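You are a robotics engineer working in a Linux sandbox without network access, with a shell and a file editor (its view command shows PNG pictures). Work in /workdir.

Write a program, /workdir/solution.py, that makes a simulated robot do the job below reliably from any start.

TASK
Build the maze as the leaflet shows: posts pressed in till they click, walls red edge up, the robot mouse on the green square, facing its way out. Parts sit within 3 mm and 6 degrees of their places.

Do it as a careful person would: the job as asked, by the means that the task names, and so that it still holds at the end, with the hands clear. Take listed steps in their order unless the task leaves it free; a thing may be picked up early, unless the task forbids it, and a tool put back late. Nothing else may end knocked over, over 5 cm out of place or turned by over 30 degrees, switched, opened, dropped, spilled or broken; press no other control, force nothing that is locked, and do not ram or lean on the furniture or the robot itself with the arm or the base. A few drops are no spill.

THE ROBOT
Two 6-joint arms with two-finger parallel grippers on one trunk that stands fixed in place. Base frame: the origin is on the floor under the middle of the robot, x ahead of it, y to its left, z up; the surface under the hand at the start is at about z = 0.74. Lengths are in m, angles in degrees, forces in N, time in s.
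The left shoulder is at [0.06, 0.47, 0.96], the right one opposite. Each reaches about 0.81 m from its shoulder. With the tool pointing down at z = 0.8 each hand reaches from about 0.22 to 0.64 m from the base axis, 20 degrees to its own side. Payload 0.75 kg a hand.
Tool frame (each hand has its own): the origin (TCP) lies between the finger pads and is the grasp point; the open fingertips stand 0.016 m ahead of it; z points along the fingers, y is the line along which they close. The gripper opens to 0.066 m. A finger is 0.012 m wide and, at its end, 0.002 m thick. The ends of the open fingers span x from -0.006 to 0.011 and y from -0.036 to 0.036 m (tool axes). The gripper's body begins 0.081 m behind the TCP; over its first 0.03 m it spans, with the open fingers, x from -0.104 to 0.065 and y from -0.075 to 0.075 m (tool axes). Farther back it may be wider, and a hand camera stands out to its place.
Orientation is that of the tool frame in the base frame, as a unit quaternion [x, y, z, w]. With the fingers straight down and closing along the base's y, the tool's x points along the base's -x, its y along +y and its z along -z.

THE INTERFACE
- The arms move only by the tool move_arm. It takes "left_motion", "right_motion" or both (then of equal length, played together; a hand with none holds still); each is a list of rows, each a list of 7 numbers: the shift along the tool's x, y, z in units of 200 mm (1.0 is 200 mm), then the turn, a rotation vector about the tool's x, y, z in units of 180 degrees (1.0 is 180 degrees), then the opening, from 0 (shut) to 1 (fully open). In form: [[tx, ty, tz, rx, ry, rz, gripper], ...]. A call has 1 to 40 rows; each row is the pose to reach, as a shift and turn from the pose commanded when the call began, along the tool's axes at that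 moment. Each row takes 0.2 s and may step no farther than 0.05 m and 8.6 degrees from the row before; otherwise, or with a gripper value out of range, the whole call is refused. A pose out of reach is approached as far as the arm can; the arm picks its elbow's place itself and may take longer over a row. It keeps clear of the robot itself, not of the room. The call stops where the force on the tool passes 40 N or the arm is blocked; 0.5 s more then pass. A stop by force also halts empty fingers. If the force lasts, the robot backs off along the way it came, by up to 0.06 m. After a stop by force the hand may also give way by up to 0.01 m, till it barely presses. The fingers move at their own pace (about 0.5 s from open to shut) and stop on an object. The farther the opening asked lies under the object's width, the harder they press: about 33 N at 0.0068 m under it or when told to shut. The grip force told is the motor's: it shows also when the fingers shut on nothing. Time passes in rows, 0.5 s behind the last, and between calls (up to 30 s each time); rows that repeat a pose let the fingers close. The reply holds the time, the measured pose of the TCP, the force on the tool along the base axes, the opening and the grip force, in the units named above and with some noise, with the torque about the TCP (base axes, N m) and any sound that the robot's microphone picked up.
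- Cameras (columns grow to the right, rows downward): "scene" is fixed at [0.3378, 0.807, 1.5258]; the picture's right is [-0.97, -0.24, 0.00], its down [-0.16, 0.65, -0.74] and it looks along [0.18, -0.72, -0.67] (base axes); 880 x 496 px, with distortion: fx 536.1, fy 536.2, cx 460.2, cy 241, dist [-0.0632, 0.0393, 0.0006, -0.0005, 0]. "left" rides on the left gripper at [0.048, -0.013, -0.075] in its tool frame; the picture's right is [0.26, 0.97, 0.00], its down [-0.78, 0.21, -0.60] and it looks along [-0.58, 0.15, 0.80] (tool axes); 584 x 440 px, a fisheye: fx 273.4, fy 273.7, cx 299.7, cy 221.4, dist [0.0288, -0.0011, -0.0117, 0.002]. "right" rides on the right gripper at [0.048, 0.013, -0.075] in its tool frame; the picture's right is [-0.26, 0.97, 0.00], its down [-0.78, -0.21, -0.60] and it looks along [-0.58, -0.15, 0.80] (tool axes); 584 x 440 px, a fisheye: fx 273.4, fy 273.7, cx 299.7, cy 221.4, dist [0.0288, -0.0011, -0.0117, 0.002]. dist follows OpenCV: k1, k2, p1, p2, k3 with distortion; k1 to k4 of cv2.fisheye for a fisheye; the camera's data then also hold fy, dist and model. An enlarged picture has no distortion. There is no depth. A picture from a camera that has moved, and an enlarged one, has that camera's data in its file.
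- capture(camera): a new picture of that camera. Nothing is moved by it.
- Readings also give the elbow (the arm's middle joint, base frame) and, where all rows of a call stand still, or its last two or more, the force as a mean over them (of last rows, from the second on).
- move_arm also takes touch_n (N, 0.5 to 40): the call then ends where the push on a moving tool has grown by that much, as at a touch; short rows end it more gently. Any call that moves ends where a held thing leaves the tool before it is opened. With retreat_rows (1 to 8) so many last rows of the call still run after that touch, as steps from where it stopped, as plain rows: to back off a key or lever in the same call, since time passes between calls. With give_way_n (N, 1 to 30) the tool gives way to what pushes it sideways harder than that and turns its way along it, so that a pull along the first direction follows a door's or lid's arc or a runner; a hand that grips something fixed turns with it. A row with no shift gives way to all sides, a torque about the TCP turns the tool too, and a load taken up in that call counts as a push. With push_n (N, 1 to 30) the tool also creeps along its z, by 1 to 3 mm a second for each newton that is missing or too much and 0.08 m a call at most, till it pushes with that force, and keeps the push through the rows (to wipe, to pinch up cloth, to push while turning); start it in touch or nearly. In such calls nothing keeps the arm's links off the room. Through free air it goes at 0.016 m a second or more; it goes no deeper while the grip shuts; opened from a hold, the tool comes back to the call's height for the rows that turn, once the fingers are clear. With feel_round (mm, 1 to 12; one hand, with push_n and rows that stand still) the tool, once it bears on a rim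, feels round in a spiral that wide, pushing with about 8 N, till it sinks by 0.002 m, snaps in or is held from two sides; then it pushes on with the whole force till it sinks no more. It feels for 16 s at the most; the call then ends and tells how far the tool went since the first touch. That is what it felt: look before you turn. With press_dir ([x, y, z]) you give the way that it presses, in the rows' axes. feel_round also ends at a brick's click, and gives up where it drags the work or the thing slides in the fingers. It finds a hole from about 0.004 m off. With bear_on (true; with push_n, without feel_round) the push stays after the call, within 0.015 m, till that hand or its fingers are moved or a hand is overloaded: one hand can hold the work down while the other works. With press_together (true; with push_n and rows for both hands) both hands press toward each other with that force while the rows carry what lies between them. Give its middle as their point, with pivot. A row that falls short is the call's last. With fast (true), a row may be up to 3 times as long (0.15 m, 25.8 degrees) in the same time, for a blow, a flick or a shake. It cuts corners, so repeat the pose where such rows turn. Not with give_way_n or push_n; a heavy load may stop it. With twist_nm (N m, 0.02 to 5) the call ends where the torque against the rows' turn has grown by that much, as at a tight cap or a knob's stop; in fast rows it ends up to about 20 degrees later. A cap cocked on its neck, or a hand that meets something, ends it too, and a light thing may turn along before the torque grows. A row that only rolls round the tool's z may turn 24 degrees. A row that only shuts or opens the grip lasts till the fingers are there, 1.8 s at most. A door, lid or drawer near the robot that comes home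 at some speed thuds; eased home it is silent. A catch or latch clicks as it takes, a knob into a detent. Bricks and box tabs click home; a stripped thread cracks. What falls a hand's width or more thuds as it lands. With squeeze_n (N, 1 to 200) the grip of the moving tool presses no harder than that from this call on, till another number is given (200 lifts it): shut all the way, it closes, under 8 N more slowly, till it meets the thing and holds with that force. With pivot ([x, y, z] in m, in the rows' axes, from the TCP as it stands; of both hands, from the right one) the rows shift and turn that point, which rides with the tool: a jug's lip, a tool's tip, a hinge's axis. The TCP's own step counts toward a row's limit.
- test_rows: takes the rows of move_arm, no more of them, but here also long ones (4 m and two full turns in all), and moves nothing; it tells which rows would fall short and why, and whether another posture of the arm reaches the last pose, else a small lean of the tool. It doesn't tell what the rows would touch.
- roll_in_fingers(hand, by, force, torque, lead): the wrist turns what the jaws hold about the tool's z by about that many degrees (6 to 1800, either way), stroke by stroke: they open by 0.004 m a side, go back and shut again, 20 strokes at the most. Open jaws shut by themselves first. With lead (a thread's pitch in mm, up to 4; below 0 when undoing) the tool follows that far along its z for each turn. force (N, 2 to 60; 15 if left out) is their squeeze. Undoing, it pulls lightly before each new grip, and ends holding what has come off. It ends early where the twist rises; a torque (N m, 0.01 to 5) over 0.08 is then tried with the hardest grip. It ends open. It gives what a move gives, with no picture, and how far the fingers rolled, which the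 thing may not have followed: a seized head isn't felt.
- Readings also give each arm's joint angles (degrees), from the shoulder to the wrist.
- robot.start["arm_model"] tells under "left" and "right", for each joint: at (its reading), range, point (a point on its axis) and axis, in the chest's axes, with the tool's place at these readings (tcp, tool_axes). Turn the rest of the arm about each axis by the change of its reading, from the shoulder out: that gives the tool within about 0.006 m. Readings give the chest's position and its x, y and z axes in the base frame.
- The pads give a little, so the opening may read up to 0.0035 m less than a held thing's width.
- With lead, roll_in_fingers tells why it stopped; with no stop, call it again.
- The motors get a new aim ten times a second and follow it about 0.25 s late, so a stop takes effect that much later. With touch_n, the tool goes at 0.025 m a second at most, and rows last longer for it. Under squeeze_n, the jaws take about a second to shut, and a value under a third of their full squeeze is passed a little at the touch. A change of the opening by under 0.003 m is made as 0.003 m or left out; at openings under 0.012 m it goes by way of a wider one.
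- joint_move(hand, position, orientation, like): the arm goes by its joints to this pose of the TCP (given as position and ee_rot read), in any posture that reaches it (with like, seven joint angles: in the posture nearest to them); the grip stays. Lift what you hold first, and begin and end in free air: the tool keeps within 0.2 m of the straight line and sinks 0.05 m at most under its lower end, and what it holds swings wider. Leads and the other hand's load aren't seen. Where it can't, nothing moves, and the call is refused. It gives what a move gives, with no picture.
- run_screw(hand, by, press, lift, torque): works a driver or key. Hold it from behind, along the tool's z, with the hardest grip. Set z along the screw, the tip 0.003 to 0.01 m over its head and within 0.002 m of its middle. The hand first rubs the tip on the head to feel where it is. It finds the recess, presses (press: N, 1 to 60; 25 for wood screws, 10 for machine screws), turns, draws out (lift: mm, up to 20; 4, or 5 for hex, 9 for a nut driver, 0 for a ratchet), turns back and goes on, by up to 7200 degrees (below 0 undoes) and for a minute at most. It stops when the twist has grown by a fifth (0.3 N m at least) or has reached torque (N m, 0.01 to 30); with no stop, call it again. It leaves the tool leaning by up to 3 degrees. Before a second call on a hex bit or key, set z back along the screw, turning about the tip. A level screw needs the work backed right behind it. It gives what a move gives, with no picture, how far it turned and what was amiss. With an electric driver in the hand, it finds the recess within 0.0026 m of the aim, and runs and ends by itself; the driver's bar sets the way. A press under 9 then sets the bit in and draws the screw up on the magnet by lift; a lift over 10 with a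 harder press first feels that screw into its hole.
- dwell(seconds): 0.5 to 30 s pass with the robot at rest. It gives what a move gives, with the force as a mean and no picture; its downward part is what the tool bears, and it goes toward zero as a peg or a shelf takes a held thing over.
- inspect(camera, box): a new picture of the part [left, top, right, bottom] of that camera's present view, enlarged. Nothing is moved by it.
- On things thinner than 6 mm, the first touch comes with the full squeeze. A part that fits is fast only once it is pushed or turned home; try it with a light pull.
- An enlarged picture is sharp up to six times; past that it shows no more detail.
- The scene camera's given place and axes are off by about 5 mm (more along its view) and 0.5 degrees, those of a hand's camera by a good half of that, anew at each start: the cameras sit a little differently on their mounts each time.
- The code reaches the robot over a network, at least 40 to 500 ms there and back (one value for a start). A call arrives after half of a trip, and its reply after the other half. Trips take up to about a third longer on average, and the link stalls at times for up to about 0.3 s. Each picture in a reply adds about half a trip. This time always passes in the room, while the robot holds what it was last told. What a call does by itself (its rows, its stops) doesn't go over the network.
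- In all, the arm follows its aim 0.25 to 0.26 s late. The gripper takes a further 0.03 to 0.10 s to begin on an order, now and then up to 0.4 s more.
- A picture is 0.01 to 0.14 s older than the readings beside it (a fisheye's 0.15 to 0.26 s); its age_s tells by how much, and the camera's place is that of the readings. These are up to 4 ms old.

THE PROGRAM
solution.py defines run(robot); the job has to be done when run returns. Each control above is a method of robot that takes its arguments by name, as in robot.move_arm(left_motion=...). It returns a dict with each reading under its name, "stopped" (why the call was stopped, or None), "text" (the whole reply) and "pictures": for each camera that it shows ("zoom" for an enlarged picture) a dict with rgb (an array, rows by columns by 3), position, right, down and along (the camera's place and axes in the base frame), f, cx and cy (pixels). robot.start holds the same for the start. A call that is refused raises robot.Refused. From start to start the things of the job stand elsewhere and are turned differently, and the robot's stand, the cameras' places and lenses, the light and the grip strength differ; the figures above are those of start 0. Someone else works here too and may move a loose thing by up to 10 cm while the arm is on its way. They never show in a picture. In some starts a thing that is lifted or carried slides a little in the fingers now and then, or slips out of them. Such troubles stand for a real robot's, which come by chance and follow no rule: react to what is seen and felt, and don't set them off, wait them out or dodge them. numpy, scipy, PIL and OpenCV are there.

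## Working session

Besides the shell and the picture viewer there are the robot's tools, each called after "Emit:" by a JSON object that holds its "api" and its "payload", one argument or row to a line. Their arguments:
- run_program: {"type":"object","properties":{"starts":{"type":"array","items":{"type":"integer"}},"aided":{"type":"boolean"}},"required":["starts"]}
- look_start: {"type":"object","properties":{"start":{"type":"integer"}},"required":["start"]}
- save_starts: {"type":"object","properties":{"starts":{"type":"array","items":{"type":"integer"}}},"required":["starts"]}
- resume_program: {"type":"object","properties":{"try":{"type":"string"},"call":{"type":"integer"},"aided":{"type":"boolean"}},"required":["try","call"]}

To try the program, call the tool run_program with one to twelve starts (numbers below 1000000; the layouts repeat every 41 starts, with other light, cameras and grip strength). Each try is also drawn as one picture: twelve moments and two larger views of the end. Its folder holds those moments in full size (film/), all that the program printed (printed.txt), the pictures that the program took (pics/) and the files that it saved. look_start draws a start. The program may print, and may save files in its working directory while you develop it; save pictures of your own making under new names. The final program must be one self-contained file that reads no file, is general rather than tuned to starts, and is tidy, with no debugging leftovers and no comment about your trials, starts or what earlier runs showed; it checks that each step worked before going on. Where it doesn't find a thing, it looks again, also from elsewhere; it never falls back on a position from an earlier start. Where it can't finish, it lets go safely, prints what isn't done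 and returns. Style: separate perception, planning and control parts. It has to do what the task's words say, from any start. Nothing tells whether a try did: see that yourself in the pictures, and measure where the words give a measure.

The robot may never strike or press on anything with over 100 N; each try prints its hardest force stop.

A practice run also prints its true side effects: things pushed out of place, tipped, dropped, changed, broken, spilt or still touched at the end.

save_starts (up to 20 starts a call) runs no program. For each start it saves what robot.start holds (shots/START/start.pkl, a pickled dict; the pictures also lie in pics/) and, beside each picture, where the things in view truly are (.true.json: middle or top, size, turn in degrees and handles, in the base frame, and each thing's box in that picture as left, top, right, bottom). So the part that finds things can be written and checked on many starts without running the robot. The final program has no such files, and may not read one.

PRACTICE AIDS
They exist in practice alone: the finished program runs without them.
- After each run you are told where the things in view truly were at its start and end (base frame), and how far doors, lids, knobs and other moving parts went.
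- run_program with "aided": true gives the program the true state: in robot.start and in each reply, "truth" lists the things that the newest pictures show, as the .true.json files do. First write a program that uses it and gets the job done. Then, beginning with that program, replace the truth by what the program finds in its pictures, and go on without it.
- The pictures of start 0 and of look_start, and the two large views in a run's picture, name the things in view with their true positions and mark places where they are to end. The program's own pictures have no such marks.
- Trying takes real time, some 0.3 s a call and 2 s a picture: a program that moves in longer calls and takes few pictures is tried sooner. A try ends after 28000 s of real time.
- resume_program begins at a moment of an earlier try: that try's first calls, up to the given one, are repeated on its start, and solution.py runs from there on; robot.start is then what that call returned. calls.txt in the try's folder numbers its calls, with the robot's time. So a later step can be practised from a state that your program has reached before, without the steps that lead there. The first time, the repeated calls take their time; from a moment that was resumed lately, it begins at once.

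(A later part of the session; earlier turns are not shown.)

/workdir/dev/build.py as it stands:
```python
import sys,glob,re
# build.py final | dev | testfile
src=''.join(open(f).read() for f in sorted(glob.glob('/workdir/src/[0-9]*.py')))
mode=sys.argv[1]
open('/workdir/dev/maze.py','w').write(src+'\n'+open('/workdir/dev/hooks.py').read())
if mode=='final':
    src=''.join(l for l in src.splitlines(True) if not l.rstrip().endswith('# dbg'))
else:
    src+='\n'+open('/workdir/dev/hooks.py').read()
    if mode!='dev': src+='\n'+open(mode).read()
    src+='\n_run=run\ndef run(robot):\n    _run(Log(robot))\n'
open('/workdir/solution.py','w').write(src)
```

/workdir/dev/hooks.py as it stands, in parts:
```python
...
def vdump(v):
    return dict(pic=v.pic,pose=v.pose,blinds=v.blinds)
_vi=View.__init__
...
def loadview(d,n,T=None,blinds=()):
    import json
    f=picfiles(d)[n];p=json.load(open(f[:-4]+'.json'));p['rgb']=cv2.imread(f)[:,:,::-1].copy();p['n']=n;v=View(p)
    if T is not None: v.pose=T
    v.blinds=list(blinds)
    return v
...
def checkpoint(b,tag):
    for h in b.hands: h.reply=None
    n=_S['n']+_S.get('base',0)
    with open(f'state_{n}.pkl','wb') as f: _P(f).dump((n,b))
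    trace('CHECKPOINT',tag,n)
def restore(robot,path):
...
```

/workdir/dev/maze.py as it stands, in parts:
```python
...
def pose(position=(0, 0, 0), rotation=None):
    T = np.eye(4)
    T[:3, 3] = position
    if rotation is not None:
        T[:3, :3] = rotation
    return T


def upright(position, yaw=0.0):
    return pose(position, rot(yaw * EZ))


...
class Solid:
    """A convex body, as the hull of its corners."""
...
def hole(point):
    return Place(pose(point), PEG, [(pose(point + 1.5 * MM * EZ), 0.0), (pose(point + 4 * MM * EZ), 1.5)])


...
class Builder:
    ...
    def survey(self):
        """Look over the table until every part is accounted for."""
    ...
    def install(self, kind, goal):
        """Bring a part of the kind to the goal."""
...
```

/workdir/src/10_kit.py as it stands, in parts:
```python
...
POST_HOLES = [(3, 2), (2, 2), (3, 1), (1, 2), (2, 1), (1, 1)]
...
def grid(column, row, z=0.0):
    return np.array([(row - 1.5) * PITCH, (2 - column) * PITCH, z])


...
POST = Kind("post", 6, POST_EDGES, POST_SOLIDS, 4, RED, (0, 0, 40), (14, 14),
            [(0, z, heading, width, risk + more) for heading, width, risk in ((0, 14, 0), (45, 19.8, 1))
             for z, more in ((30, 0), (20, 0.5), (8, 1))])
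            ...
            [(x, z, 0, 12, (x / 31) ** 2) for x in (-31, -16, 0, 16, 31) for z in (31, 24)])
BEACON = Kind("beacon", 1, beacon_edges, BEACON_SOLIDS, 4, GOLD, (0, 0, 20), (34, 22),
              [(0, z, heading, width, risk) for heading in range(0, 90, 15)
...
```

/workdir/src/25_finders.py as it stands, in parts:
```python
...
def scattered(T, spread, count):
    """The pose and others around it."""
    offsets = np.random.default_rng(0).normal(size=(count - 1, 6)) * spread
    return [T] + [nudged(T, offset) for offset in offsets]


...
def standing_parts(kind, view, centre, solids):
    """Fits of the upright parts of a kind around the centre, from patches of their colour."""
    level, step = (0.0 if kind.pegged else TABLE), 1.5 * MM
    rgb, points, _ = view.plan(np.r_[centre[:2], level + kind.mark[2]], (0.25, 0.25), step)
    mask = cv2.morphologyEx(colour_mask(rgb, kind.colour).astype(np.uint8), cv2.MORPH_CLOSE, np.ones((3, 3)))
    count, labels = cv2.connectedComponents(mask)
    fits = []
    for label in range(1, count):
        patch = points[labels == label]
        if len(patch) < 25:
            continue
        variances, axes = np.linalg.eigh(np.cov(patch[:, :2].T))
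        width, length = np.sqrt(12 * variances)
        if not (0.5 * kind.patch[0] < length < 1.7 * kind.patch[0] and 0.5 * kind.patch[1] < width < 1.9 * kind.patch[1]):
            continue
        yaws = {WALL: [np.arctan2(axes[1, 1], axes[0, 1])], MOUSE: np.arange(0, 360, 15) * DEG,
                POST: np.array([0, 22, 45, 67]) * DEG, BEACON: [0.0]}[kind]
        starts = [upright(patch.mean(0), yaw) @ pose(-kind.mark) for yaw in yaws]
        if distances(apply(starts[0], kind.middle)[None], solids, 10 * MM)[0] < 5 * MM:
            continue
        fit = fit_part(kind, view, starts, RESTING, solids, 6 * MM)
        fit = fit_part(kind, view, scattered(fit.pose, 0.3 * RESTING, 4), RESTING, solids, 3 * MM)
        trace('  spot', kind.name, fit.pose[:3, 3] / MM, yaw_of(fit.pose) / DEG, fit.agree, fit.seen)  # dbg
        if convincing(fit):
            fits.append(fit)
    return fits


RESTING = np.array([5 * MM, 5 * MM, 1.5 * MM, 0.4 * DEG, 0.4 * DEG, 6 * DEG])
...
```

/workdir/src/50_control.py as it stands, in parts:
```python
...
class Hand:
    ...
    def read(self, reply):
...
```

View /workdir/pics/sheet.png

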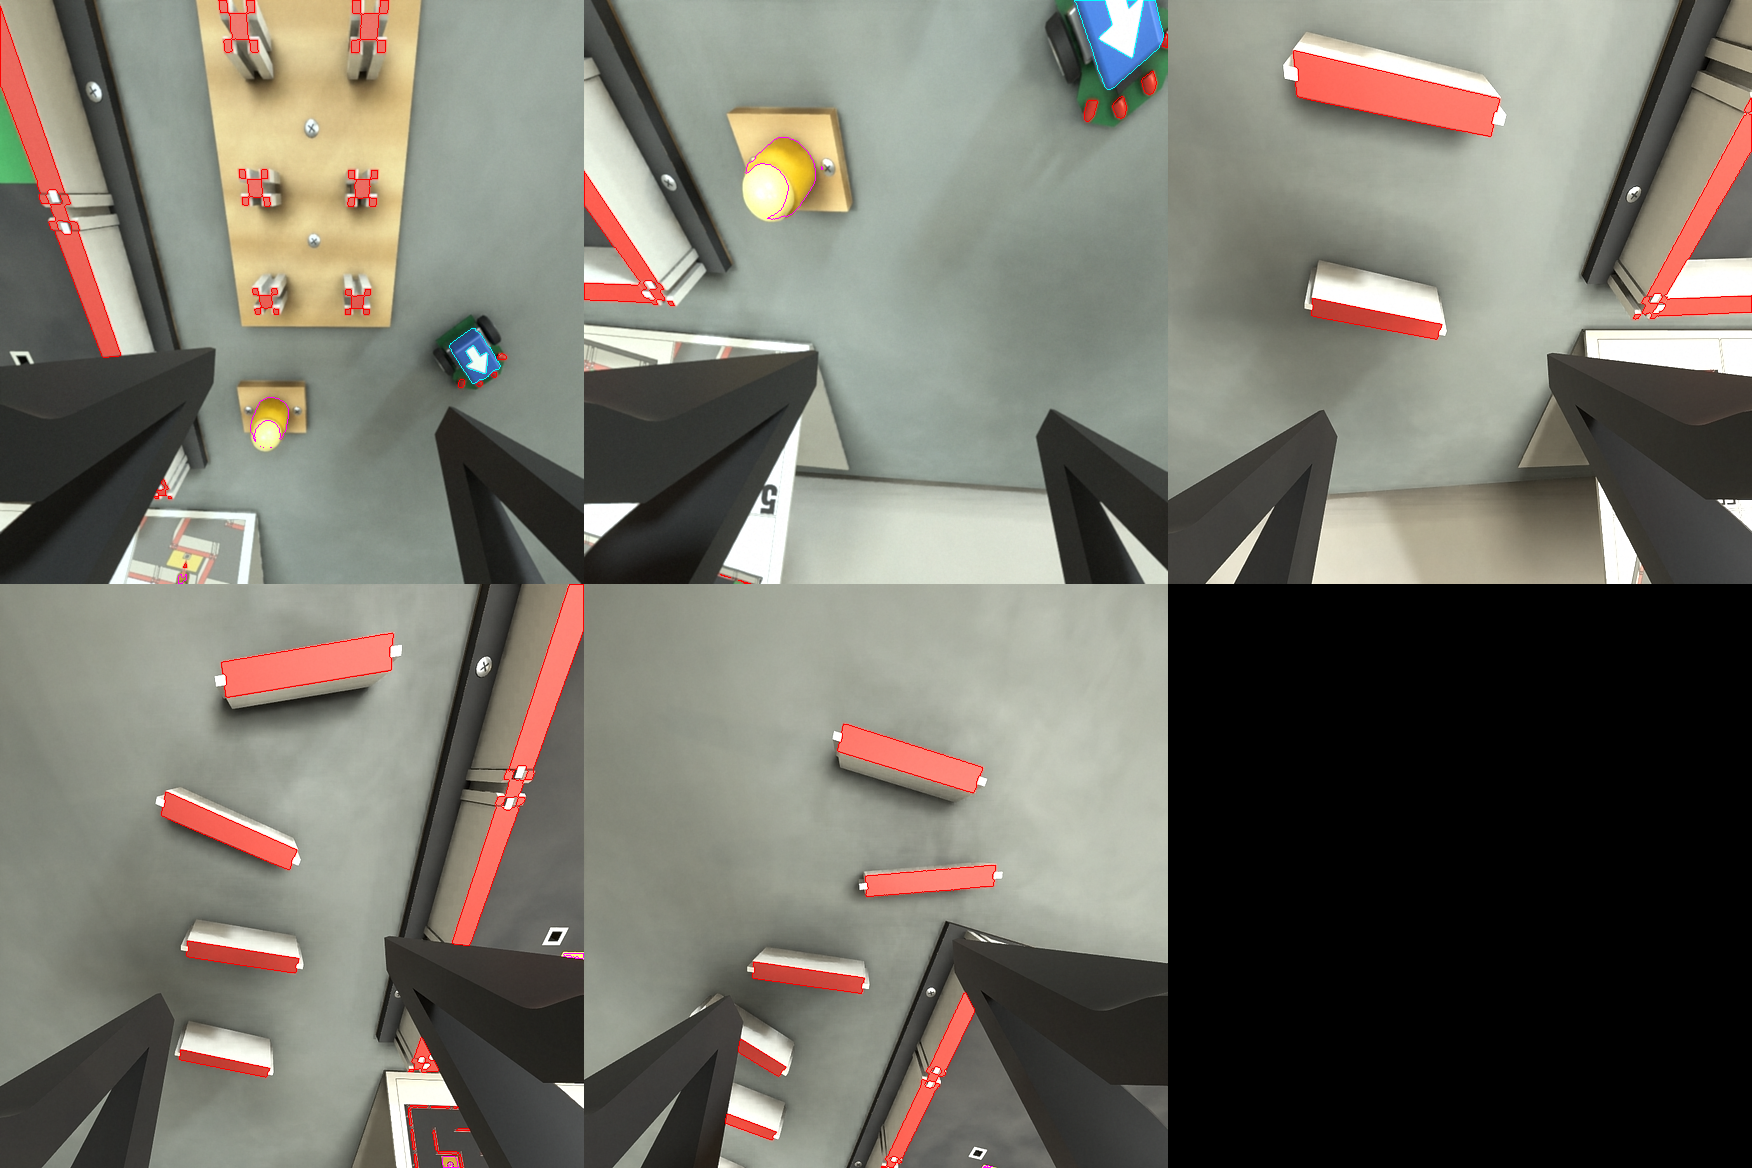

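```bash
cd /workdir && python3 - <<'E'
p='/workdir/src/25_finders.py';s=open(p).read()
s=s.replace('''        starts = [upright(patch.mean(0), yaw) @ pose(-kind.mark) for yaw in yaws]
''','''        starts = [T for yaw in yaws for T in scattered(upright(patch.mean(0), yaw) @ pose(-kind.mark),
                                                       RESTING * [1, 1, 0, 0, 0, 0], 24 // len(yaws))]
''')
open(p,'w').write(s)
p='/workdir/src/10_kit.py';s=open(p).read()
s=s.replace("GOLD, (0, 0, 20), (34, 22),","GOLD, (0, 0, 12), (28, 20),")
open(p,'w').write(s)
E
cat > dev/e10.py <<'E'
def run(robot):
    b=restore(robot,'/workdir/runs/036_start0/state_58.pkl')
    b.survey();checkpoint(b,'surveyed')
    for p in POST_HOLES[:2]:
        b.install(POST,hole(grid(*p)));checkpoint(b,'built')
E
python3 dev/build.py dev/e10.py
```

```text
(no output)
```

Emit:
{"api": "resume_program", "payload": {
  "try": "runs/036_start0",
  "call": 58,
  "aided": true
}}

```text
start 0: the program crashed; ended at 87 s after 14 calls; force stops 0; side effects: none; picture: runs/037_start0/film.png
truly, at the start (base frame, m): maze wall middle [0.344, -0.26, 0.76], turned -89.0 degrees; maze wall middle [0.395, -0.229, 0.76], turned -70.0 degrees; maze wall middle [0.472, -0.284, 0.76], turned -82.0 degrees; maze wall middle [0.537, -0.32, 0.76], turned -111.0 degrees; maze wall middle [0.61, -0.316, 0.76], turned -99.0 degrees; maze wall middle [0.704, -0.334, 0.76], turned -105.0 degrees; goal beacon middle [0.645, 0.265, 0.77], turned 90.0 degrees; robot mouse middle [0.603, 0.413, 0.756], turned -50.0 degrees; maze post middle [0.455, 0.325, 0.768], turned -90.0 degrees; maze post middle [0.505, 0.325, 0.768], turned -90.0 degrees; maze post middle [0.555, 0.325, 0.768], turned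 -90.0 degrees; maze post middle [0.455, 0.275, 0.768], turned -90.0 degrees; maze post middle [0.505, 0.275, 0.768], turned -90.0 degrees; maze post middle [0.555, 0.275, 0.768], turned -90.0 degrees
truly, at the end (base frame, m): maze wall middle [0.344, -0.26, 0.76], turned -89.0 degrees; maze wall middle [0.395, -0.229, 0.76], turned -70.0 degrees; maze wall middle [0.472, -0.284, 0.76], turned -82.0 degrees; maze wall middle [0.537, -0.32, 0.76], turned -111.0 degrees; maze wall middle [0.61, -0.316, 0.76], turned -99.0 degrees; maze wall middle [0.704, -0.334, 0.76], turned -105.0 degrees; goal beacon middle [0.645, 0.265, 0.77], turned 90.0 degrees; robot mouse middle [0.603, 0.413, 0.756], turned -50.0 degrees; maze post middle [0.455, 0.325, 0.768], turned -90.0 degrees; maze post middle [0.505, 0.325, 0.768], turned -90.0 degrees; maze post middle [0.555, 0.325, 0.768], turned -90.0 degrees; maze post middle [0.455, 0.275, 0.768], turned -90.0 degrees; maze post middle [0.505, 0.275, 0.768], turned -90.0 degrees; maze post middle [0.555, 0.275, 0.768], turned -90.0 degrees; leaflet middle [0.85, 0.022, 0.873], turned -93.0 degrees
Traceback (most recent call last):
  File "solution.py", line 1714, in run
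    _run(Log(robot))
    ~~~~^^^^^^^^^^^^
  File "solution.py", line 1710, in run
    b.install(POST,hole(grid(*p)));checkpoint(b,'built')
    ~~~~~~~~~^^^^^^^^^^^^^^^^^^^^^
  File "solution.py", line 1571, in install
    self.take(hand, part, options.tools[k], options.openings[k], kind.widths[k])
    ~~~~~~~~~^^^^^^^^^^^^^^^^^^^^^^^^^^^^^^^^^^^^^^^^^^^^^^^^^^^^^^^^^^^^^^^^^^^
  File "solution.py", line 1412, in take
    fit = self.locate(hand, part)
  File "solution.py", line 1381, in locate
    keep('locate', (vdump(view), kind.name, part.pose, fit.pose))  # dbg
    ~~~~^^^^^^^^^^^^^^^^^^^^^^^^^^^^^^^^^^^^^^^^^^^^^^^^^^^^^^^^^
  File "solution.py", line 1621, in keep
    if _S['f']: pickle.dump(('keep',name,obj),_S['f']);_S['f'].flush()
                ~~~~~~~~~~~^^^^^^^^^^^^^^^^^^^^^^^^^^^
_pickle.PicklingError: Can't pickle <class '<run_path>.Solid'>: import of module '<run_path>' failed
```

```bash
cd /workdir && grep -v "spot [pw]" runs/037_start0/trace.txt | cut -c1-230
```

```text
[1 p0] survey 0 0.30
[2 p1]   spot beacon [ 86.87 266.47  -1.46] 5.62 99 120
[2 p1]   spot mouse [ 42.15 413.29 -10.07] 40.08 116 141
[3 p1] survey 0.15 0.32
[6 p2] survey 0.15 -0.29
[8 p3] survey 0 -0.29
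[10 p4] survey -0.16 -0.27
[11 p5] CHECKPOINT surveyed 69
[11 p5] == TAKE post [ -4.23 327.27   0.  ] l lean 30 hd 46 roll 0 J2 41 J4 -38 J5 54 [ 0.  0. 30.] skew 0.00 cost 1.36
```

```bash
cd /workdir && python3 - <<'E'
p='/workdir/dev/hooks.py';s=open(p).read()
s=s.replace("blinds=v.blinds)","blinds=[b.corners for b in v.blinds])").replace("v.blinds=list(blinds)","v.blinds=[Solid(b) for b in blinds]")
open(p,'w').write(s)
E
python3 dev/build.py dev/e10.py
```

```text
(no output)
```

Emit:
{"api": "resume_program", "payload": {
  "try": "runs/036_start0",
  "call": 58,
  "aided": true
}}

```text
start 0: the program ran to its end; ended at 319 s after 273 calls; force stops 0; side effects: none; picture: runs/038_start0/film.png
truly, at the start (base frame, m): maze wall middle [0.344, -0.26, 0.76], turned -89.0 degrees; maze wall middle [0.395, -0.229, 0.76], turned -70.0 degrees; maze wall middle [0.472, -0.284, 0.76], turned -82.0 degrees; maze wall middle [0.537, -0.32, 0.76], turned -111.0 degrees; maze wall middle [0.61, -0.316, 0.76], turned -99.0 degrees; maze wall middle [0.704, -0.334, 0.76], turned -105.0 degrees; goal beacon middle [0.645, 0.265, 0.77], turned 90.0 degrees; robot mouse middle [0.603, 0.413, 0.756], turned -50.0 degrees; maze post middle [0.455, 0.325, 0.768], turned -90.0 degrees; maze post middle [0.505, 0.325, 0.768], turned -90.0 degrees; maze post middle [0.555, 0.325, 0.768], turned -90.0 degrees; maze post middle [0.455, 0.275, 0.768], turned -90.0 degrees; maze post middle [0.505, 0.275, 0.768], turned -90.0 degrees; maze post middle [0.555, 0.275, 0.768], turned -90.0 degrees
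truly, at the end (base frame, m): maze wall middle [0.344, -0.26, 0.76], turned -89.0 degrees; maze wall middle [0.395, -0.229, 0.76], turned -70.0 degrees; maze wall middle [0.472, -0.284, 0.76], turned -82.0 degrees; maze wall middle [0.537, -0.32, 0.76], turned -111.0 degrees; maze wall middle [0.61, -0.316, 0.76], turned -99.0 degrees; maze wall middle [0.704, -0.334, 0.76], turned -105.0 degrees; goal beacon middle [0.645, 0.265, 0.77], turned 90.0 degrees; robot mouse middle [0.603, 0.413, 0.756], turned -50.0 degrees; maze post middle [0.455, 0.325, 0.768], turned -90.0 degrees; maze post middle [0.505, 0.325, 0.768], turned -90.0 degrees; maze post middle [0.555, 0.325, 0.768], turned -90.0 degrees; maze post middle [0.605, 0.0, 0.768], turned 179.0 degrees; maze post middle [0.505, 0.275, 0.768], turned -90.0 degrees; maze post middle [0.605, -0.09, 0.768], turned 90.0 degrees; leaflet middle [0.85, 0.022, 0.873], turned -93.0 degrees
```

```bash
cd /workdir && grep -v "spot \|survey" runs/038_start0/trace.txt | cut -c1-230
```

```text
[11 p5] == TAKE post [ -4.28 276.83   0.  ] l lean 30 hd 44 roll 0 J2 45 J4 -36 J5 59 [ 0.  0. 30.] skew 0.00 cost 1.36
[14 p6] locate post 174 177 [ -4.53 275.57   0.52] moved [-0.24 -1.25  0.52  0.32 -0.24  0.58] TRUE d [-0.4 -0.5 -0. ] dyaw 0.1 tilt 0/0.4
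[14 p6]    miss [-2.2   0.34  2.83]
[15 p6]    miss [-0.84  0.75 -2.17]
[15 p6]    miss [-0.84  0.75 12.13]
[16 p6]    miss [ 0.68 -0.42 -0.31]
[16 p6]    miss [ 0.68 -0.42  7.39]
[17 p6]    miss [-1.2   0.66 -1.27]
[18 p6]    miss [-2.02  1.59 -3.28]
[19 p6]    miss [-1.79  0.47 -1.78]
[20 p6]    miss [-0.91 -0.19 -0.76]
[21 p6] clasp 18.40 19.80 [-8.25  4.54  0.75] [0.46 0.27 0.11]
[25 p7] examine 165 185 slip [ 1.55  0.13 -0.09  0.22 -0.24 -0.59] board 0 0 [-0.  0.  0.] at [ -6.78 276.69  48.79] TRUE d [-0.3 -0.4 -0.3] dyaw -0.1 tilt 1/0.9
[25 p7] CHECKPOINT taken 83
[25 p7] == PUT post relay [-45.    0.    1.5] l lean 29 hd -44 roll 1 J2 56 J4 -1 J5 43 cost 6.75
[27 p8] examine 161 186 slip [ 0.15  0.03 -0.46 -0.01 -0.23  0.28] board 165 177 [0.24 0.02 0.13] at [-48.71   1.06  20.53] TRUE d [ 0.7 -0.9 -1. ] dyaw -0.3 tilt 1/0.7
[27 p8]  twist [-0.68 -0.15  0.72]
[27 p8]    miss [-3.73  1.16  6.54]
[28 p8]    miss [-0.13  0.2   0.91]
[30 p9] examine 160 186 slip [-0.02  0.01  0.1  -0.05 -0.   -0.09] board 152 164 [0.16 0.21 0.04] at [-45.18  -0.7   15.32] TRUE d [ 1.1 -0.  -0.8] dyaw -0.3 tilt 2/1.2
[30 p9]    miss [-0.24 -0.53  3.82]
[31 p9]    miss [ 0.08 -0.65  0.02]
[32 p9]    miss [-0.5  -1.66  0.42]
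[33 p9]    miss [-0.57 -1.39  0.29]
[34 p9]    miss [-0.57 -1.17  0.29]
[35 p9]    miss [-0.3  -0.11  0.15]
[36 p9]    lower 5.50 [ 0.56 -1.46  7.72] [ 6.  -7.1  2.6]
[37 p9]    lower 3.00 [ 1.23 -2.23  7.88] [-11.8  11.4   6. ]
[38 p9]    lower 0.50 [ 3.39 -4.63  7.55] [ 6.5 -7.9  7.4]
[39 p9]  twist [-1.99 -1.23  0.56]
[40 p9]  twist [ 0.37 -0.04  0.11]
[40 p9]    miss [-0.5   0.84  0.37]
[42 p10] examine 165 186 slip [ 0.23  0.37 -0.34 -0.71  0.5   0.07] board 150 166 [ 0.19 -0.28  0.19] at [-45.64   0.9   15.3 ] TRUE d [ 0.7 -0.8 -0.8] dyaw -0.2 tilt 1/0.5
[42 p10]    miss [-0.61  0.97  3.8 ]
[43 p10]    miss [ 0.22  1.24 -0.6 ]
[44 p10]    miss [-0.2   0.63 -0.77]
[45 p10]    miss [-0.56  0.06 -0.88]
[46 p10]    miss [-0.8   0.7  -1.13]
[47 p10]    miss [-0.59  0.9  -0.83]
[48 p10]    miss [0.4  0.33 0.42]
[49 p10]    miss [ 0.2  -0.09  0.11]
[50 p10]    lower 5.50 [ 0.79 -1.26  7.99] [ 5.4 -3.5  2.7]
[51 p10]    lower 3.00 [ 2.05 -2.53  8.13] [-9.9 11.8  5.9]
[52 p10]    lower 0.50 [ 3.54 -4.56  7.71] [ 6.4 -5.7  7.2]
[53 p10]  twist [-0.7   0.05 -0.74]
[54 p10]  twist [ 0.24  0.33 -0.  ]
[54 p10]    miss [-1.4  -3.13  2.08]
[55 p10]    miss [-1.45  0.94 -2.33]
[56 p10]    miss [-0.3   0.36 -0.08]
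[58 p11] examine 157 187 slip [ 0.94  0.17 -0.65 -0.46  1.84 -0.26] board 156 169 [-0.03 -0.01 -0.06] at [-46.81   0.42  15.  ] TRUE d [ 0.6 -1.1 -0.5] dyaw -0.3 tilt 2/1.4
[58 p11]    miss [-1.92  0.62  3.51]
[59 p11]    miss [-0.81 -0.5  -0.14]
[60 p11]    miss [-0.63 -0.18 -0.24]
[61 p11]    miss [-1.11 -0.47 -0.63]
[62 p11]    miss [-0.54 -0.49 -0.5 ]
[63 p11]    miss [-0.54 -0.39 -0.6 ]
[64 p11]    miss [-1.08  0.18 -0.68]
[65 p11]    miss [-0.99  0.31 -2.68]
[67 p11]    lower 5.50 [ 0.49 -1.46  7.59] [ 5.8 -5.   1.7]
[68 p11]    lower 3.00 [ 2.43 -3.21  7.61] [ 6.8 -7.8  6.2]
[69 p11]    lower 0.50 [ 2.42 -3.37  7.71] [-7.7  5.8  4.6]
[70 p11]  twist [-1.53 -0.96 -0.39]
[71 p11]  twist [ 0.03  0.18 -0.14]
[71 p11]    miss [-0.86 -1.3   2.  ]
[72 p11]    miss [-1.06  0.32 -0.59]
[73 p11]    miss [-0.62  0.1  -0.62]
[75 p12] examine 159 187 slip [ 0.53  0.03 -0.3  -0.14  1.21 -0.16] board 158 171 [0.09 0.06 0.36] at [-46.13   0.1   14.09] TRUE d [ 1.  -0.9 -0.6] dyaw -0.0 tilt 1/0.8
[75 p12]    miss [-1.21  0.2   2.59]
[76 p12]    miss [ 0.73 -0.51  1.59]
[77 p12]    miss [ 0.54 -0.21  1.19]
[78 p12]    miss [-0.06  0.58 -0.62]
[79 p12]    miss [-1.11  0.49 -0.78]
[80 p12]    miss [-1.45 -0.25 -1.18]
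[81 p12]    miss [-0.64  0.04 -0.87]
[82 p12]    miss [-0.36  0.33 -0.47]
[84 p12]    lower 5.50 [ 0.78 -1.28  7.64] [ 2.1 -3.7  2.5]
[85 p12]    lower 3.00 [ 1.18 -1.76  7.68] [-3.5  2.3  5.8]
[86 p12]    lower 0.50 [ 2.84 -3.73  7.7 ] [ 2.6 -3.4  7.5]
[87 p12]  twist [-1.33 -1.05 -0.27]
[88 p12]  twist [ 0.37  0.52 -0.29]
[88 p12]    miss [-1.04 -1.53  2.35]
[89 p12]    miss [-1.14 -0.8   0.74]
[90 p12]    miss [-1.22 -0.84 -0.04]
[91 p12]    miss [-1.02 -0.79  0.08]
[92 p12]    miss [-1.59  0.14 -1.45]
[93 p12]    miss [-1.49  0.05 -1.35]
[94 p12]    miss [-1.41  0.04 -0.96]
[95 p12]    miss [-1.62 -0.16 -0.47]
[98 p13] examine 166 187 slip [ 0.25  0.04 -0.15 -0.24  0.63 -0.31] board 147 164 [ 0.36  0.31 -0.04] at [-45.9   -1.74  15.06] TRUE d [ 1.  -0.4 -0.6] dyaw -0.4 tilt 0/0.8
[98 p13]    miss [-0.82 -1.84  3.56]
[99 p13]    miss [-0.98  0.79 -1.19]
[100 p13]    miss [-0.25  0.21 -1.29]
[101 p13]    lower 5.50 [0.96 0.58 6.05] [-6.8  5.8  5.4]
[102 p13]    lower 3.00 [ 1.19 -0.53  3.29] [ 2.5 -1.4  3. ]
[103 p13]    lower 0.50 [1.24 0.   1.47] [-5.2  6.8  3.8]
[104 p13]    lower -2.00 [ 1.08 -0.1  -0.08] [-7.1  9.3  3.2]
[105 p13] release [-0.21  0.19 -0.24]
[107 p14] locate post 163 178 [-45.43   0.69   2.07] moved [-0.43  0.69  2.07 -0.13 -0.13  1.11] TRUE d [ 0.5 -0.7 -0.6] dyaw -0.1 tilt 0/0.2
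[107 p14] == TAKE post [-45.   0.   0.] r lean 40 hd 90 roll 0 J2 59 J4 43 J5 50 [ 0.  0. 30.] skew 0.00 cost 0.86
[110 p15] locate post 165 177 [-45.32  -0.45   1.71] moved [-0.32 -0.45  1.71  0.26  0.01  1.14] TRUE d [ 0.3  0.5 -0.2] dyaw -0.1 tilt 0/0.3
[110 p15]    miss [-2.08 -1.39 -4.94]
[111 p15]    miss [-2.26 -1.23 -2.01]
[112 p15]    miss [-0.59 -0.79 -0.9 ]
[112 p15]    miss [-0.59 -0.79 13.4 ]
[113 p15]    miss [ 1.19 -0.95  0.2 ]
[113 p15]    miss [ 1.19 -0.95  7.9 ]
[114 p15]    miss [ 1.31 -0.84  0.95]
[115 p15]    miss [ 0.98 -0.56  0.45]
[116 p15] clasp 13.30 14.00 [4.67 2.31 4.21] [ 0.3  -0.02 -0.61]
[120 p16] examine 156 178 slip [-0.66  0.19  0.09 -0.   -0.64  0.76] board 219 232 [ 0.01  0.19 -0.12] at [-45.4   -2.19  42.16] TRUE d [-0.   1.  -0.7] dyaw -0.4 tilt 2/1.7
[120 p16] CHECKPOINT taken 178
[120 p16] == PUT post goal [ 45.  -90.    1.5] r lean 39 hd -2 roll -1 J2 58 J4 -39 J5 44 cost 0.68
[122 p17] examine 140 180 slip [ 0.15 -0.07 -0.35  0.54 -0.66  0.36] board 186 195 [0.39 0.02 0.22] at [ 43.58 -92.02  26.77] TRUE d [ 1.5  0.  -0.3] dyaw -0.1 tilt 1/0.3
[122 p17]  twist [-0.04  0.27  0.93]
[122 p17]    miss [-1.38 -2.02 12.77]
[123 p17]    miss [-1.42 -1.6  -1.67]
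[124 p17]    miss [-0.12 -0.07 -1.96]
[126 p18] examine 155 177 slip [ 0.06  0.    0.33 -0.1   0.46 -0.2 ] board 158 165 [ 0.5  -0.    0.12] at [ 45.74 -89.89  11.94] TRUE d [ 1.1 -0.2 -0.4] dyaw -0.3 tilt 1/0.9
[126 p18]    miss [0.63 0.03 0.44]
[127 p18]    miss [0.34 0.8  1.76]
[128 p18]    miss [1.27 1.11 2.3 ]
[129 p18]    miss [1.29 1.12 2.19]
[130 p18]    miss [0.9  0.6  0.89]
[131 p18]    miss [-0.21 -0.08 -0.14]
[132 p18]    lower 5.50 [1.54 1.1  7.76] [6.5 6.1 3.8]
[133 p18]    lower 3.00 [2.8  2.02 7.62] [2.9 2.2 7.2]
[134 p18]    lower 0.50 [3.33 2.35 7.66] [1.  1.2 7.1]
[135 p18]  twist [ 1.41 -1.72  0.22]
[136 p18]  twist [-0.28  0.08 -0.02]
[136 p18]    miss [0.68 0.65 4.45]
[137 p18]    miss [-0.15 -0.97 -1.69]
[139 p19] examine 150 176 slip [0.08 0.03 0.04 0.03 0.2  0.03] board 161 167 [0.12 0.17 0.15] at [ 45.19 -91.13  12.29] TRUE d [ 0.9  0.2 -0.8] dyaw 0.1 tilt 1/0.5
[139 p19]    miss [ 0.21 -1.06  0.79]
[140 p19]    miss [-0.81 -1.91 -2.26]
[141 p19]    miss [-0.96 -1.67 -2.24]
[142 p19]    miss [-0.96 -1.57 -2.26]
[143 p19]    miss [-0.53 -1.71 -1.85]
[144 p19]    miss [-0.52 -1.7  -1.75]
[145 p19]    miss [-0.66 -2.1  -1.74]
[146 p19]    miss [-0.14 -1.7  -1.34]
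[148 p19]    lower 5.50 [1.52 0.4  7.83] [-9.8 -9.6  3.8]
[149 p19]    lower 3.00 [2.96 2.39 7.8 ] [4.6 4.7 3.2]
[150 p19]    lower 0.50 [4.51 3.12 7.72] [4.6 5.9 7. ]
[151 p19]  twist [-0.09 -0.27  0.66]
[151 p19]    miss [-0.55 -0.97  0.85]
[152 p19]    miss [0.41 0.72 2.45]
[153 p19]    miss [1.64 1.41 1.63]
[154 p19]    miss [1.63 1.42 1.53]
[155 p19]    miss [-0.49 -0.24 -2.69]
[156 p19]    miss [-1.1   0.03 -3.  ]
[157 p19]    miss [-2.31 -1.67 -3.05]
[158 p19]    miss [-0.71 -0.05 -0.25]
[160 p20] examine 157 177 slip [ 0.22 -0.04 -0.17  0.14  0.41  0.01] board 168 174 [0.15 0.12 0.28] at [ 44.75 -90.03  14.11] TRUE d [ 1.1  0.1 -0.6] dyaw 0.3 tilt 1/0.6
[160 p20]    miss [-0.33  0.01  2.61]
[161 p20]    miss [-0.06  0.82  1.33]
[162 p20]    miss [-1.87 -0.55 -2.56]
[163 p20]    miss [-2.03 -0.66 -2.38]
[164 p20]    miss [-0.39  0.1  -1.23]
[165 p20]    lower 5.50 [1.38 1.13 7.8 ] [5.6 5.8 2.3]
[166 p20]    lower 3.00 [2.64 2.   7.71] [-11.1  -9.    7.6]
[167 p20]    lower 0.50 [4.05 2.95 7.85] [5.7 6.5 7.2]
[168 p20]  twist [ 0.08 -0.74  0.58]
[168 p20]    miss [-2.69 -1.9  -1.22]
[169 p20]    miss [1.42 0.97 1.86]
[170 p20]    miss [ 1.43 -1.81  0.24]
[171 p20]    miss [ 1.2  -1.81  0.15]
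[172 p20]    miss [ 1.49 -1.58  0.36]
[173 p20]    miss [ 0.53 -1.93 -1.25]
[174 p20]    miss [ 0.44 -1.93 -1.26]
[175 p20]    miss [ 0.09 -2.28 -1.05]
[178 p21] examine 152 177 slip [ 0.13 -0.03 -0.09  0.12  0.24  0.06] board 166 174 [ 0.22 -0.24 -0.04] at [ 46.25 -91.51  13.48] TRUE d [ 0.7 -0.3  0. ] dyaw -0.3 tilt 1/0.6
[178 p21]    miss [ 1.21 -1.42  1.99]
[179 p21]    miss [ 1.76 -0.17  2.36]
[180 p21]    miss [ 0.57 -1.01 -0.55]
[181 p21]    miss [ 0.64 -0.88 -0.53]
[182 p21]    miss [ 0.54 -0.88 -0.63]
[183 p21]    miss [ 0.67 -0.68 -0.54]
[184 p21]    miss [ 0.56 -0.79 -0.73]
[185 p21]    miss [-0.32 -1.12 -0.21]
[187 p21]    lower 5.50 [1.44 1.06 7.73] [6.5 6.9 2.3]
[188 p21]    lower 3.00 [2.07 1.55 7.44] [-10.7 -10.2   7.7]
[189 p21]    lower 0.50 [4.28 2.71 7.8 ] [4.9 6.1 7.5]
[190 p21]  twist [-0.08 -0.8   0.75]
[191 p21]  twist [-0.18  0.14 -0.39]
[191 p21]    miss [1.16 0.48 2.54]
[192 p21]    miss [-0.15 -0.31 -0.54]
[194 p22] examine 151 177 slip [ 0.36 -0.04 -0.33  0.15  0.7   0.01] board 171 179 [0.22 0.06 0.4 ] at [ 44.78 -90.72  13.6 ] TRUE d [ 1.1 -0.3 -0.1] dyaw -0.5 tilt 1/0.5
[194 p22]    miss [-0.29 -0.71  2.1 ]
[195 p22]    miss [-0.01  0.13  0.82]
[196 p22]    lower 5.50 [-0.81  0.17  5.51] [4.7 3.2 0.9]
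[197 p22]    lower 3.00 [-0.54  0.24  1.8 ] [-7.8 -5.2  3. ]
[198 p22]    lower 0.50 [-0.38  0.47  0.41] [-0.7 -0.2  3.1]
[199 p22] release [-0.68 -0.8  -1.89]
[201 p23] locate post 162 178 [ 44.78 -89.85   2.28] moved [-0.22  0.15  2.28  0.03 -0.52  0.27] TRUE d [ 0.4 -0.1 -0.8] dyaw -0.3 tilt 0/0.5
[202 p23]    miss [ 2.62 -3.21 16.93]
[203 p23]    miss [-0.03 -0.81 -2.07]
[204 p23]    miss [-1.63 -0.18 -3.62]
[205 p23]    miss [-0.58 -0.   -0.34]
[207 p23]  touch [ 1.37  1.54 -0.51] [5.2 4.1 0.8]
[208 p23]  push 6 [ 0.35  2.14 -1.91] [-5.3 -3.9  9.5] False
[209 p23]  push 11 [-0.26  2.17 -2.22] [ 1.5  1.7 13.8] False
[210 p23] TEXT move_arm None ['heard: snap']
[210 p23]  push 16 [ 0.21  1.93 -3.12] [-1.5 -3.2 17. ] True
[212 p23] CHECKPOINT built 270
[212 p23] == TAKE post [-104.18  277.08    0.  ] l lean 45 hd 45 roll 0 J2 37 J4 -57 J5 61 [ 0.  0. 30.] skew 0.00 cost 1.75
[215 p24] locate post 171 177 [-105.58  275.12    0.34] moved [-1.4  -1.96  0.34  0.27 -0.17  0.09] TRUE d [ 0.6 -0.1  0.2] dyaw -0.1 tilt 0/0.3
[215 p24]    miss [-1.15  1.22  2.64]
[215 p24]    miss [-1.15  1.22 16.94]
[216 p24]    miss [-0.14 -0.72 -0.25]
[216 p24]    miss [-0.14 -0.72  7.45]
[217 p24]    miss [-0.95 -0.38 -1.87]
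[218 p24]    miss [-0.52  0.46 -0.18]
[219 p24] clasp 18.50 19.80 [-1.55  1.46 -1.14] [-0.07  0.02  0.13]
[223 p25] examine 157 190 slip [ 0.75 -0.45  0.43  0.87 -0.47 -1.2 ] board 0 0 [-0. -0.  0.] at [-107.26  274.94   50.06] TRUE d [0.6 0.  0.4] dyaw 0.3 tilt 1/1.2
[223 p25] CHECKPOINT taken 281
[223 p25] == PUT post goal [45.   0.   1.5] l lean 44 hd -43 roll 2 J2 65 J4 5 J5 31 cost 2.81
[225 p26] examine 165 189 slip [ 0.11  0.12  0.03 -0.1   0.21  0.14] board 97 110 [-0.66 -0.12  0.11] at [40.86  2.05 14.83] TRUE d [-0.1  0.3 -0.3] dyaw -0.0 tilt 2/1.5
[225 p26]  twist [-1.28 -0.8  -0.01]
[226 p26]  twist [-0.05 -0.41 -0.04]
[226 p26]    miss [-5.43  2.24 -6.02]
[227 p26]    miss [-3.36  2.86 -4.04]
[228 p26]    miss [-1.1   0.59 -2.3 ]
[229 p26]    miss [-1.14  0.93 -2.54]
[230 p26]    miss [-0.36  0.47 -1.  ]
[232 p27] examine 159 189 slip [ 0.11  0.31 -0.4  -0.38  0.52  0.31] board 102 116 [-0.38  0.45  0.43] at [44.14  0.37 13.85] TRUE d [-0.3 -0.1  0.7] dyaw 0.1 tilt 2/1.2
[232 p27]    miss [-0.95  0.54  2.35]
[233 p27]    miss [ 0.52  1.12 -0.74]
[234 p27]    miss [ 0.27  0.34 -0.45]
[235 p27]    lower 5.50 [ 0.91 -1.39  9.62] [ 2.6 -2.5  3.4]
[236 p27]    lower 3.00 [ 1.75 -1.87  6.85] [ 5.1 -1.6  4.1]
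[237 p27]    lower 0.50 [ 1.95 -2.06  6.75] [-12.2   9.2   5.9]
[238 p27]  twist [-1.73 -1.42 -0.23]
[239 p27]  twist [-0.29 -0.16 -0.42]
[239 p27]    miss [-1.29 -2.08  1.77]
[240 p27]    miss [-3.22  1.18 -5.19]
[241 p27]    miss [-2.18  1.82 -4.36]
[242 p27]    miss [-2.09  1.56 -4.15]
[243 p27]    miss [-2.11  1.35 -3.84]
[244 p27]    miss [-2.45  0.28 -3.43]
[245 p27]    miss [-1.49 -0.09 -1.59]
[246 p27]    miss [-0.32  0.74 -1.54]
[248 p28] examine 157 189 slip [-0.07  0.22  0.03 -0.21  0.17  0.16] board 105 118 [-0.4   0.01  0.44] at [44.07 -0.06 13.49] TRUE d [0.1 0.2 0. ] dyaw -0.1 tilt 1/0.7
[248 p28]    miss [-0.85 -0.    1.99]
[249 p28]    miss [0.85 0.57 0.94]
[250 p28]    miss [ 0.07 -0.29  0.25]
[251 p28]    lower 5.50 [0.24 0.67 5.67] [ 7.2 -6.2  1. ]
[252 p28]    lower 3.00 [0.11 1.38 2.21] [-12.   11.4   4.4]
[253 p28]    lower 0.50 [-0.03  1.43  1.01] [-8.8  7.9  3.1]
[254 p28]    lower -2.00 [ 0.    1.12 -0.73] [-12.6   9.5   3.3]
[255 p28] release [-0.26  0.22 -0.12]
[257 p29] locate post 166 177 [45.2   0.69  1.53] moved [ 0.2   0.69  1.53  0.   -0.13 -1.08] TRUE d [-0.2 -0.7 -0. ] dyaw 0.1 tilt 0/0.1
[259 p29]    miss [-8.75 -0.38  3.21]
[260 p29]    miss [-2.87  0.97 -5.16]
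[261 p29]    miss [-0.93  1.56 -1.45]
[262 p29]    miss [0.15 2.84 2.44]
[263 p29]    miss [-1.2   2.14  1.13]
[264 p29]    miss [-1.03  1.39  0.62]
[265 p29]    miss [-0.45  0.93  1.02]
[266 p29]    miss [-0.29  0.92  1.13]
[269 p29]  touch [ 0.8   0.92 -1.31] [15.6 12.8  0. ]
[270 p29]  push 6 [ 1.31  0.04 -2.1 ] [3.5 2.9 9.2] False
[271 p29] TEXT move_arm None ['heard: snap']
[271 p29]  push 11 [-0.38 -0.32 -3.12] [-6.3 -5.4 14.6] True
[273 p29] CHECKPOINT built 331
```

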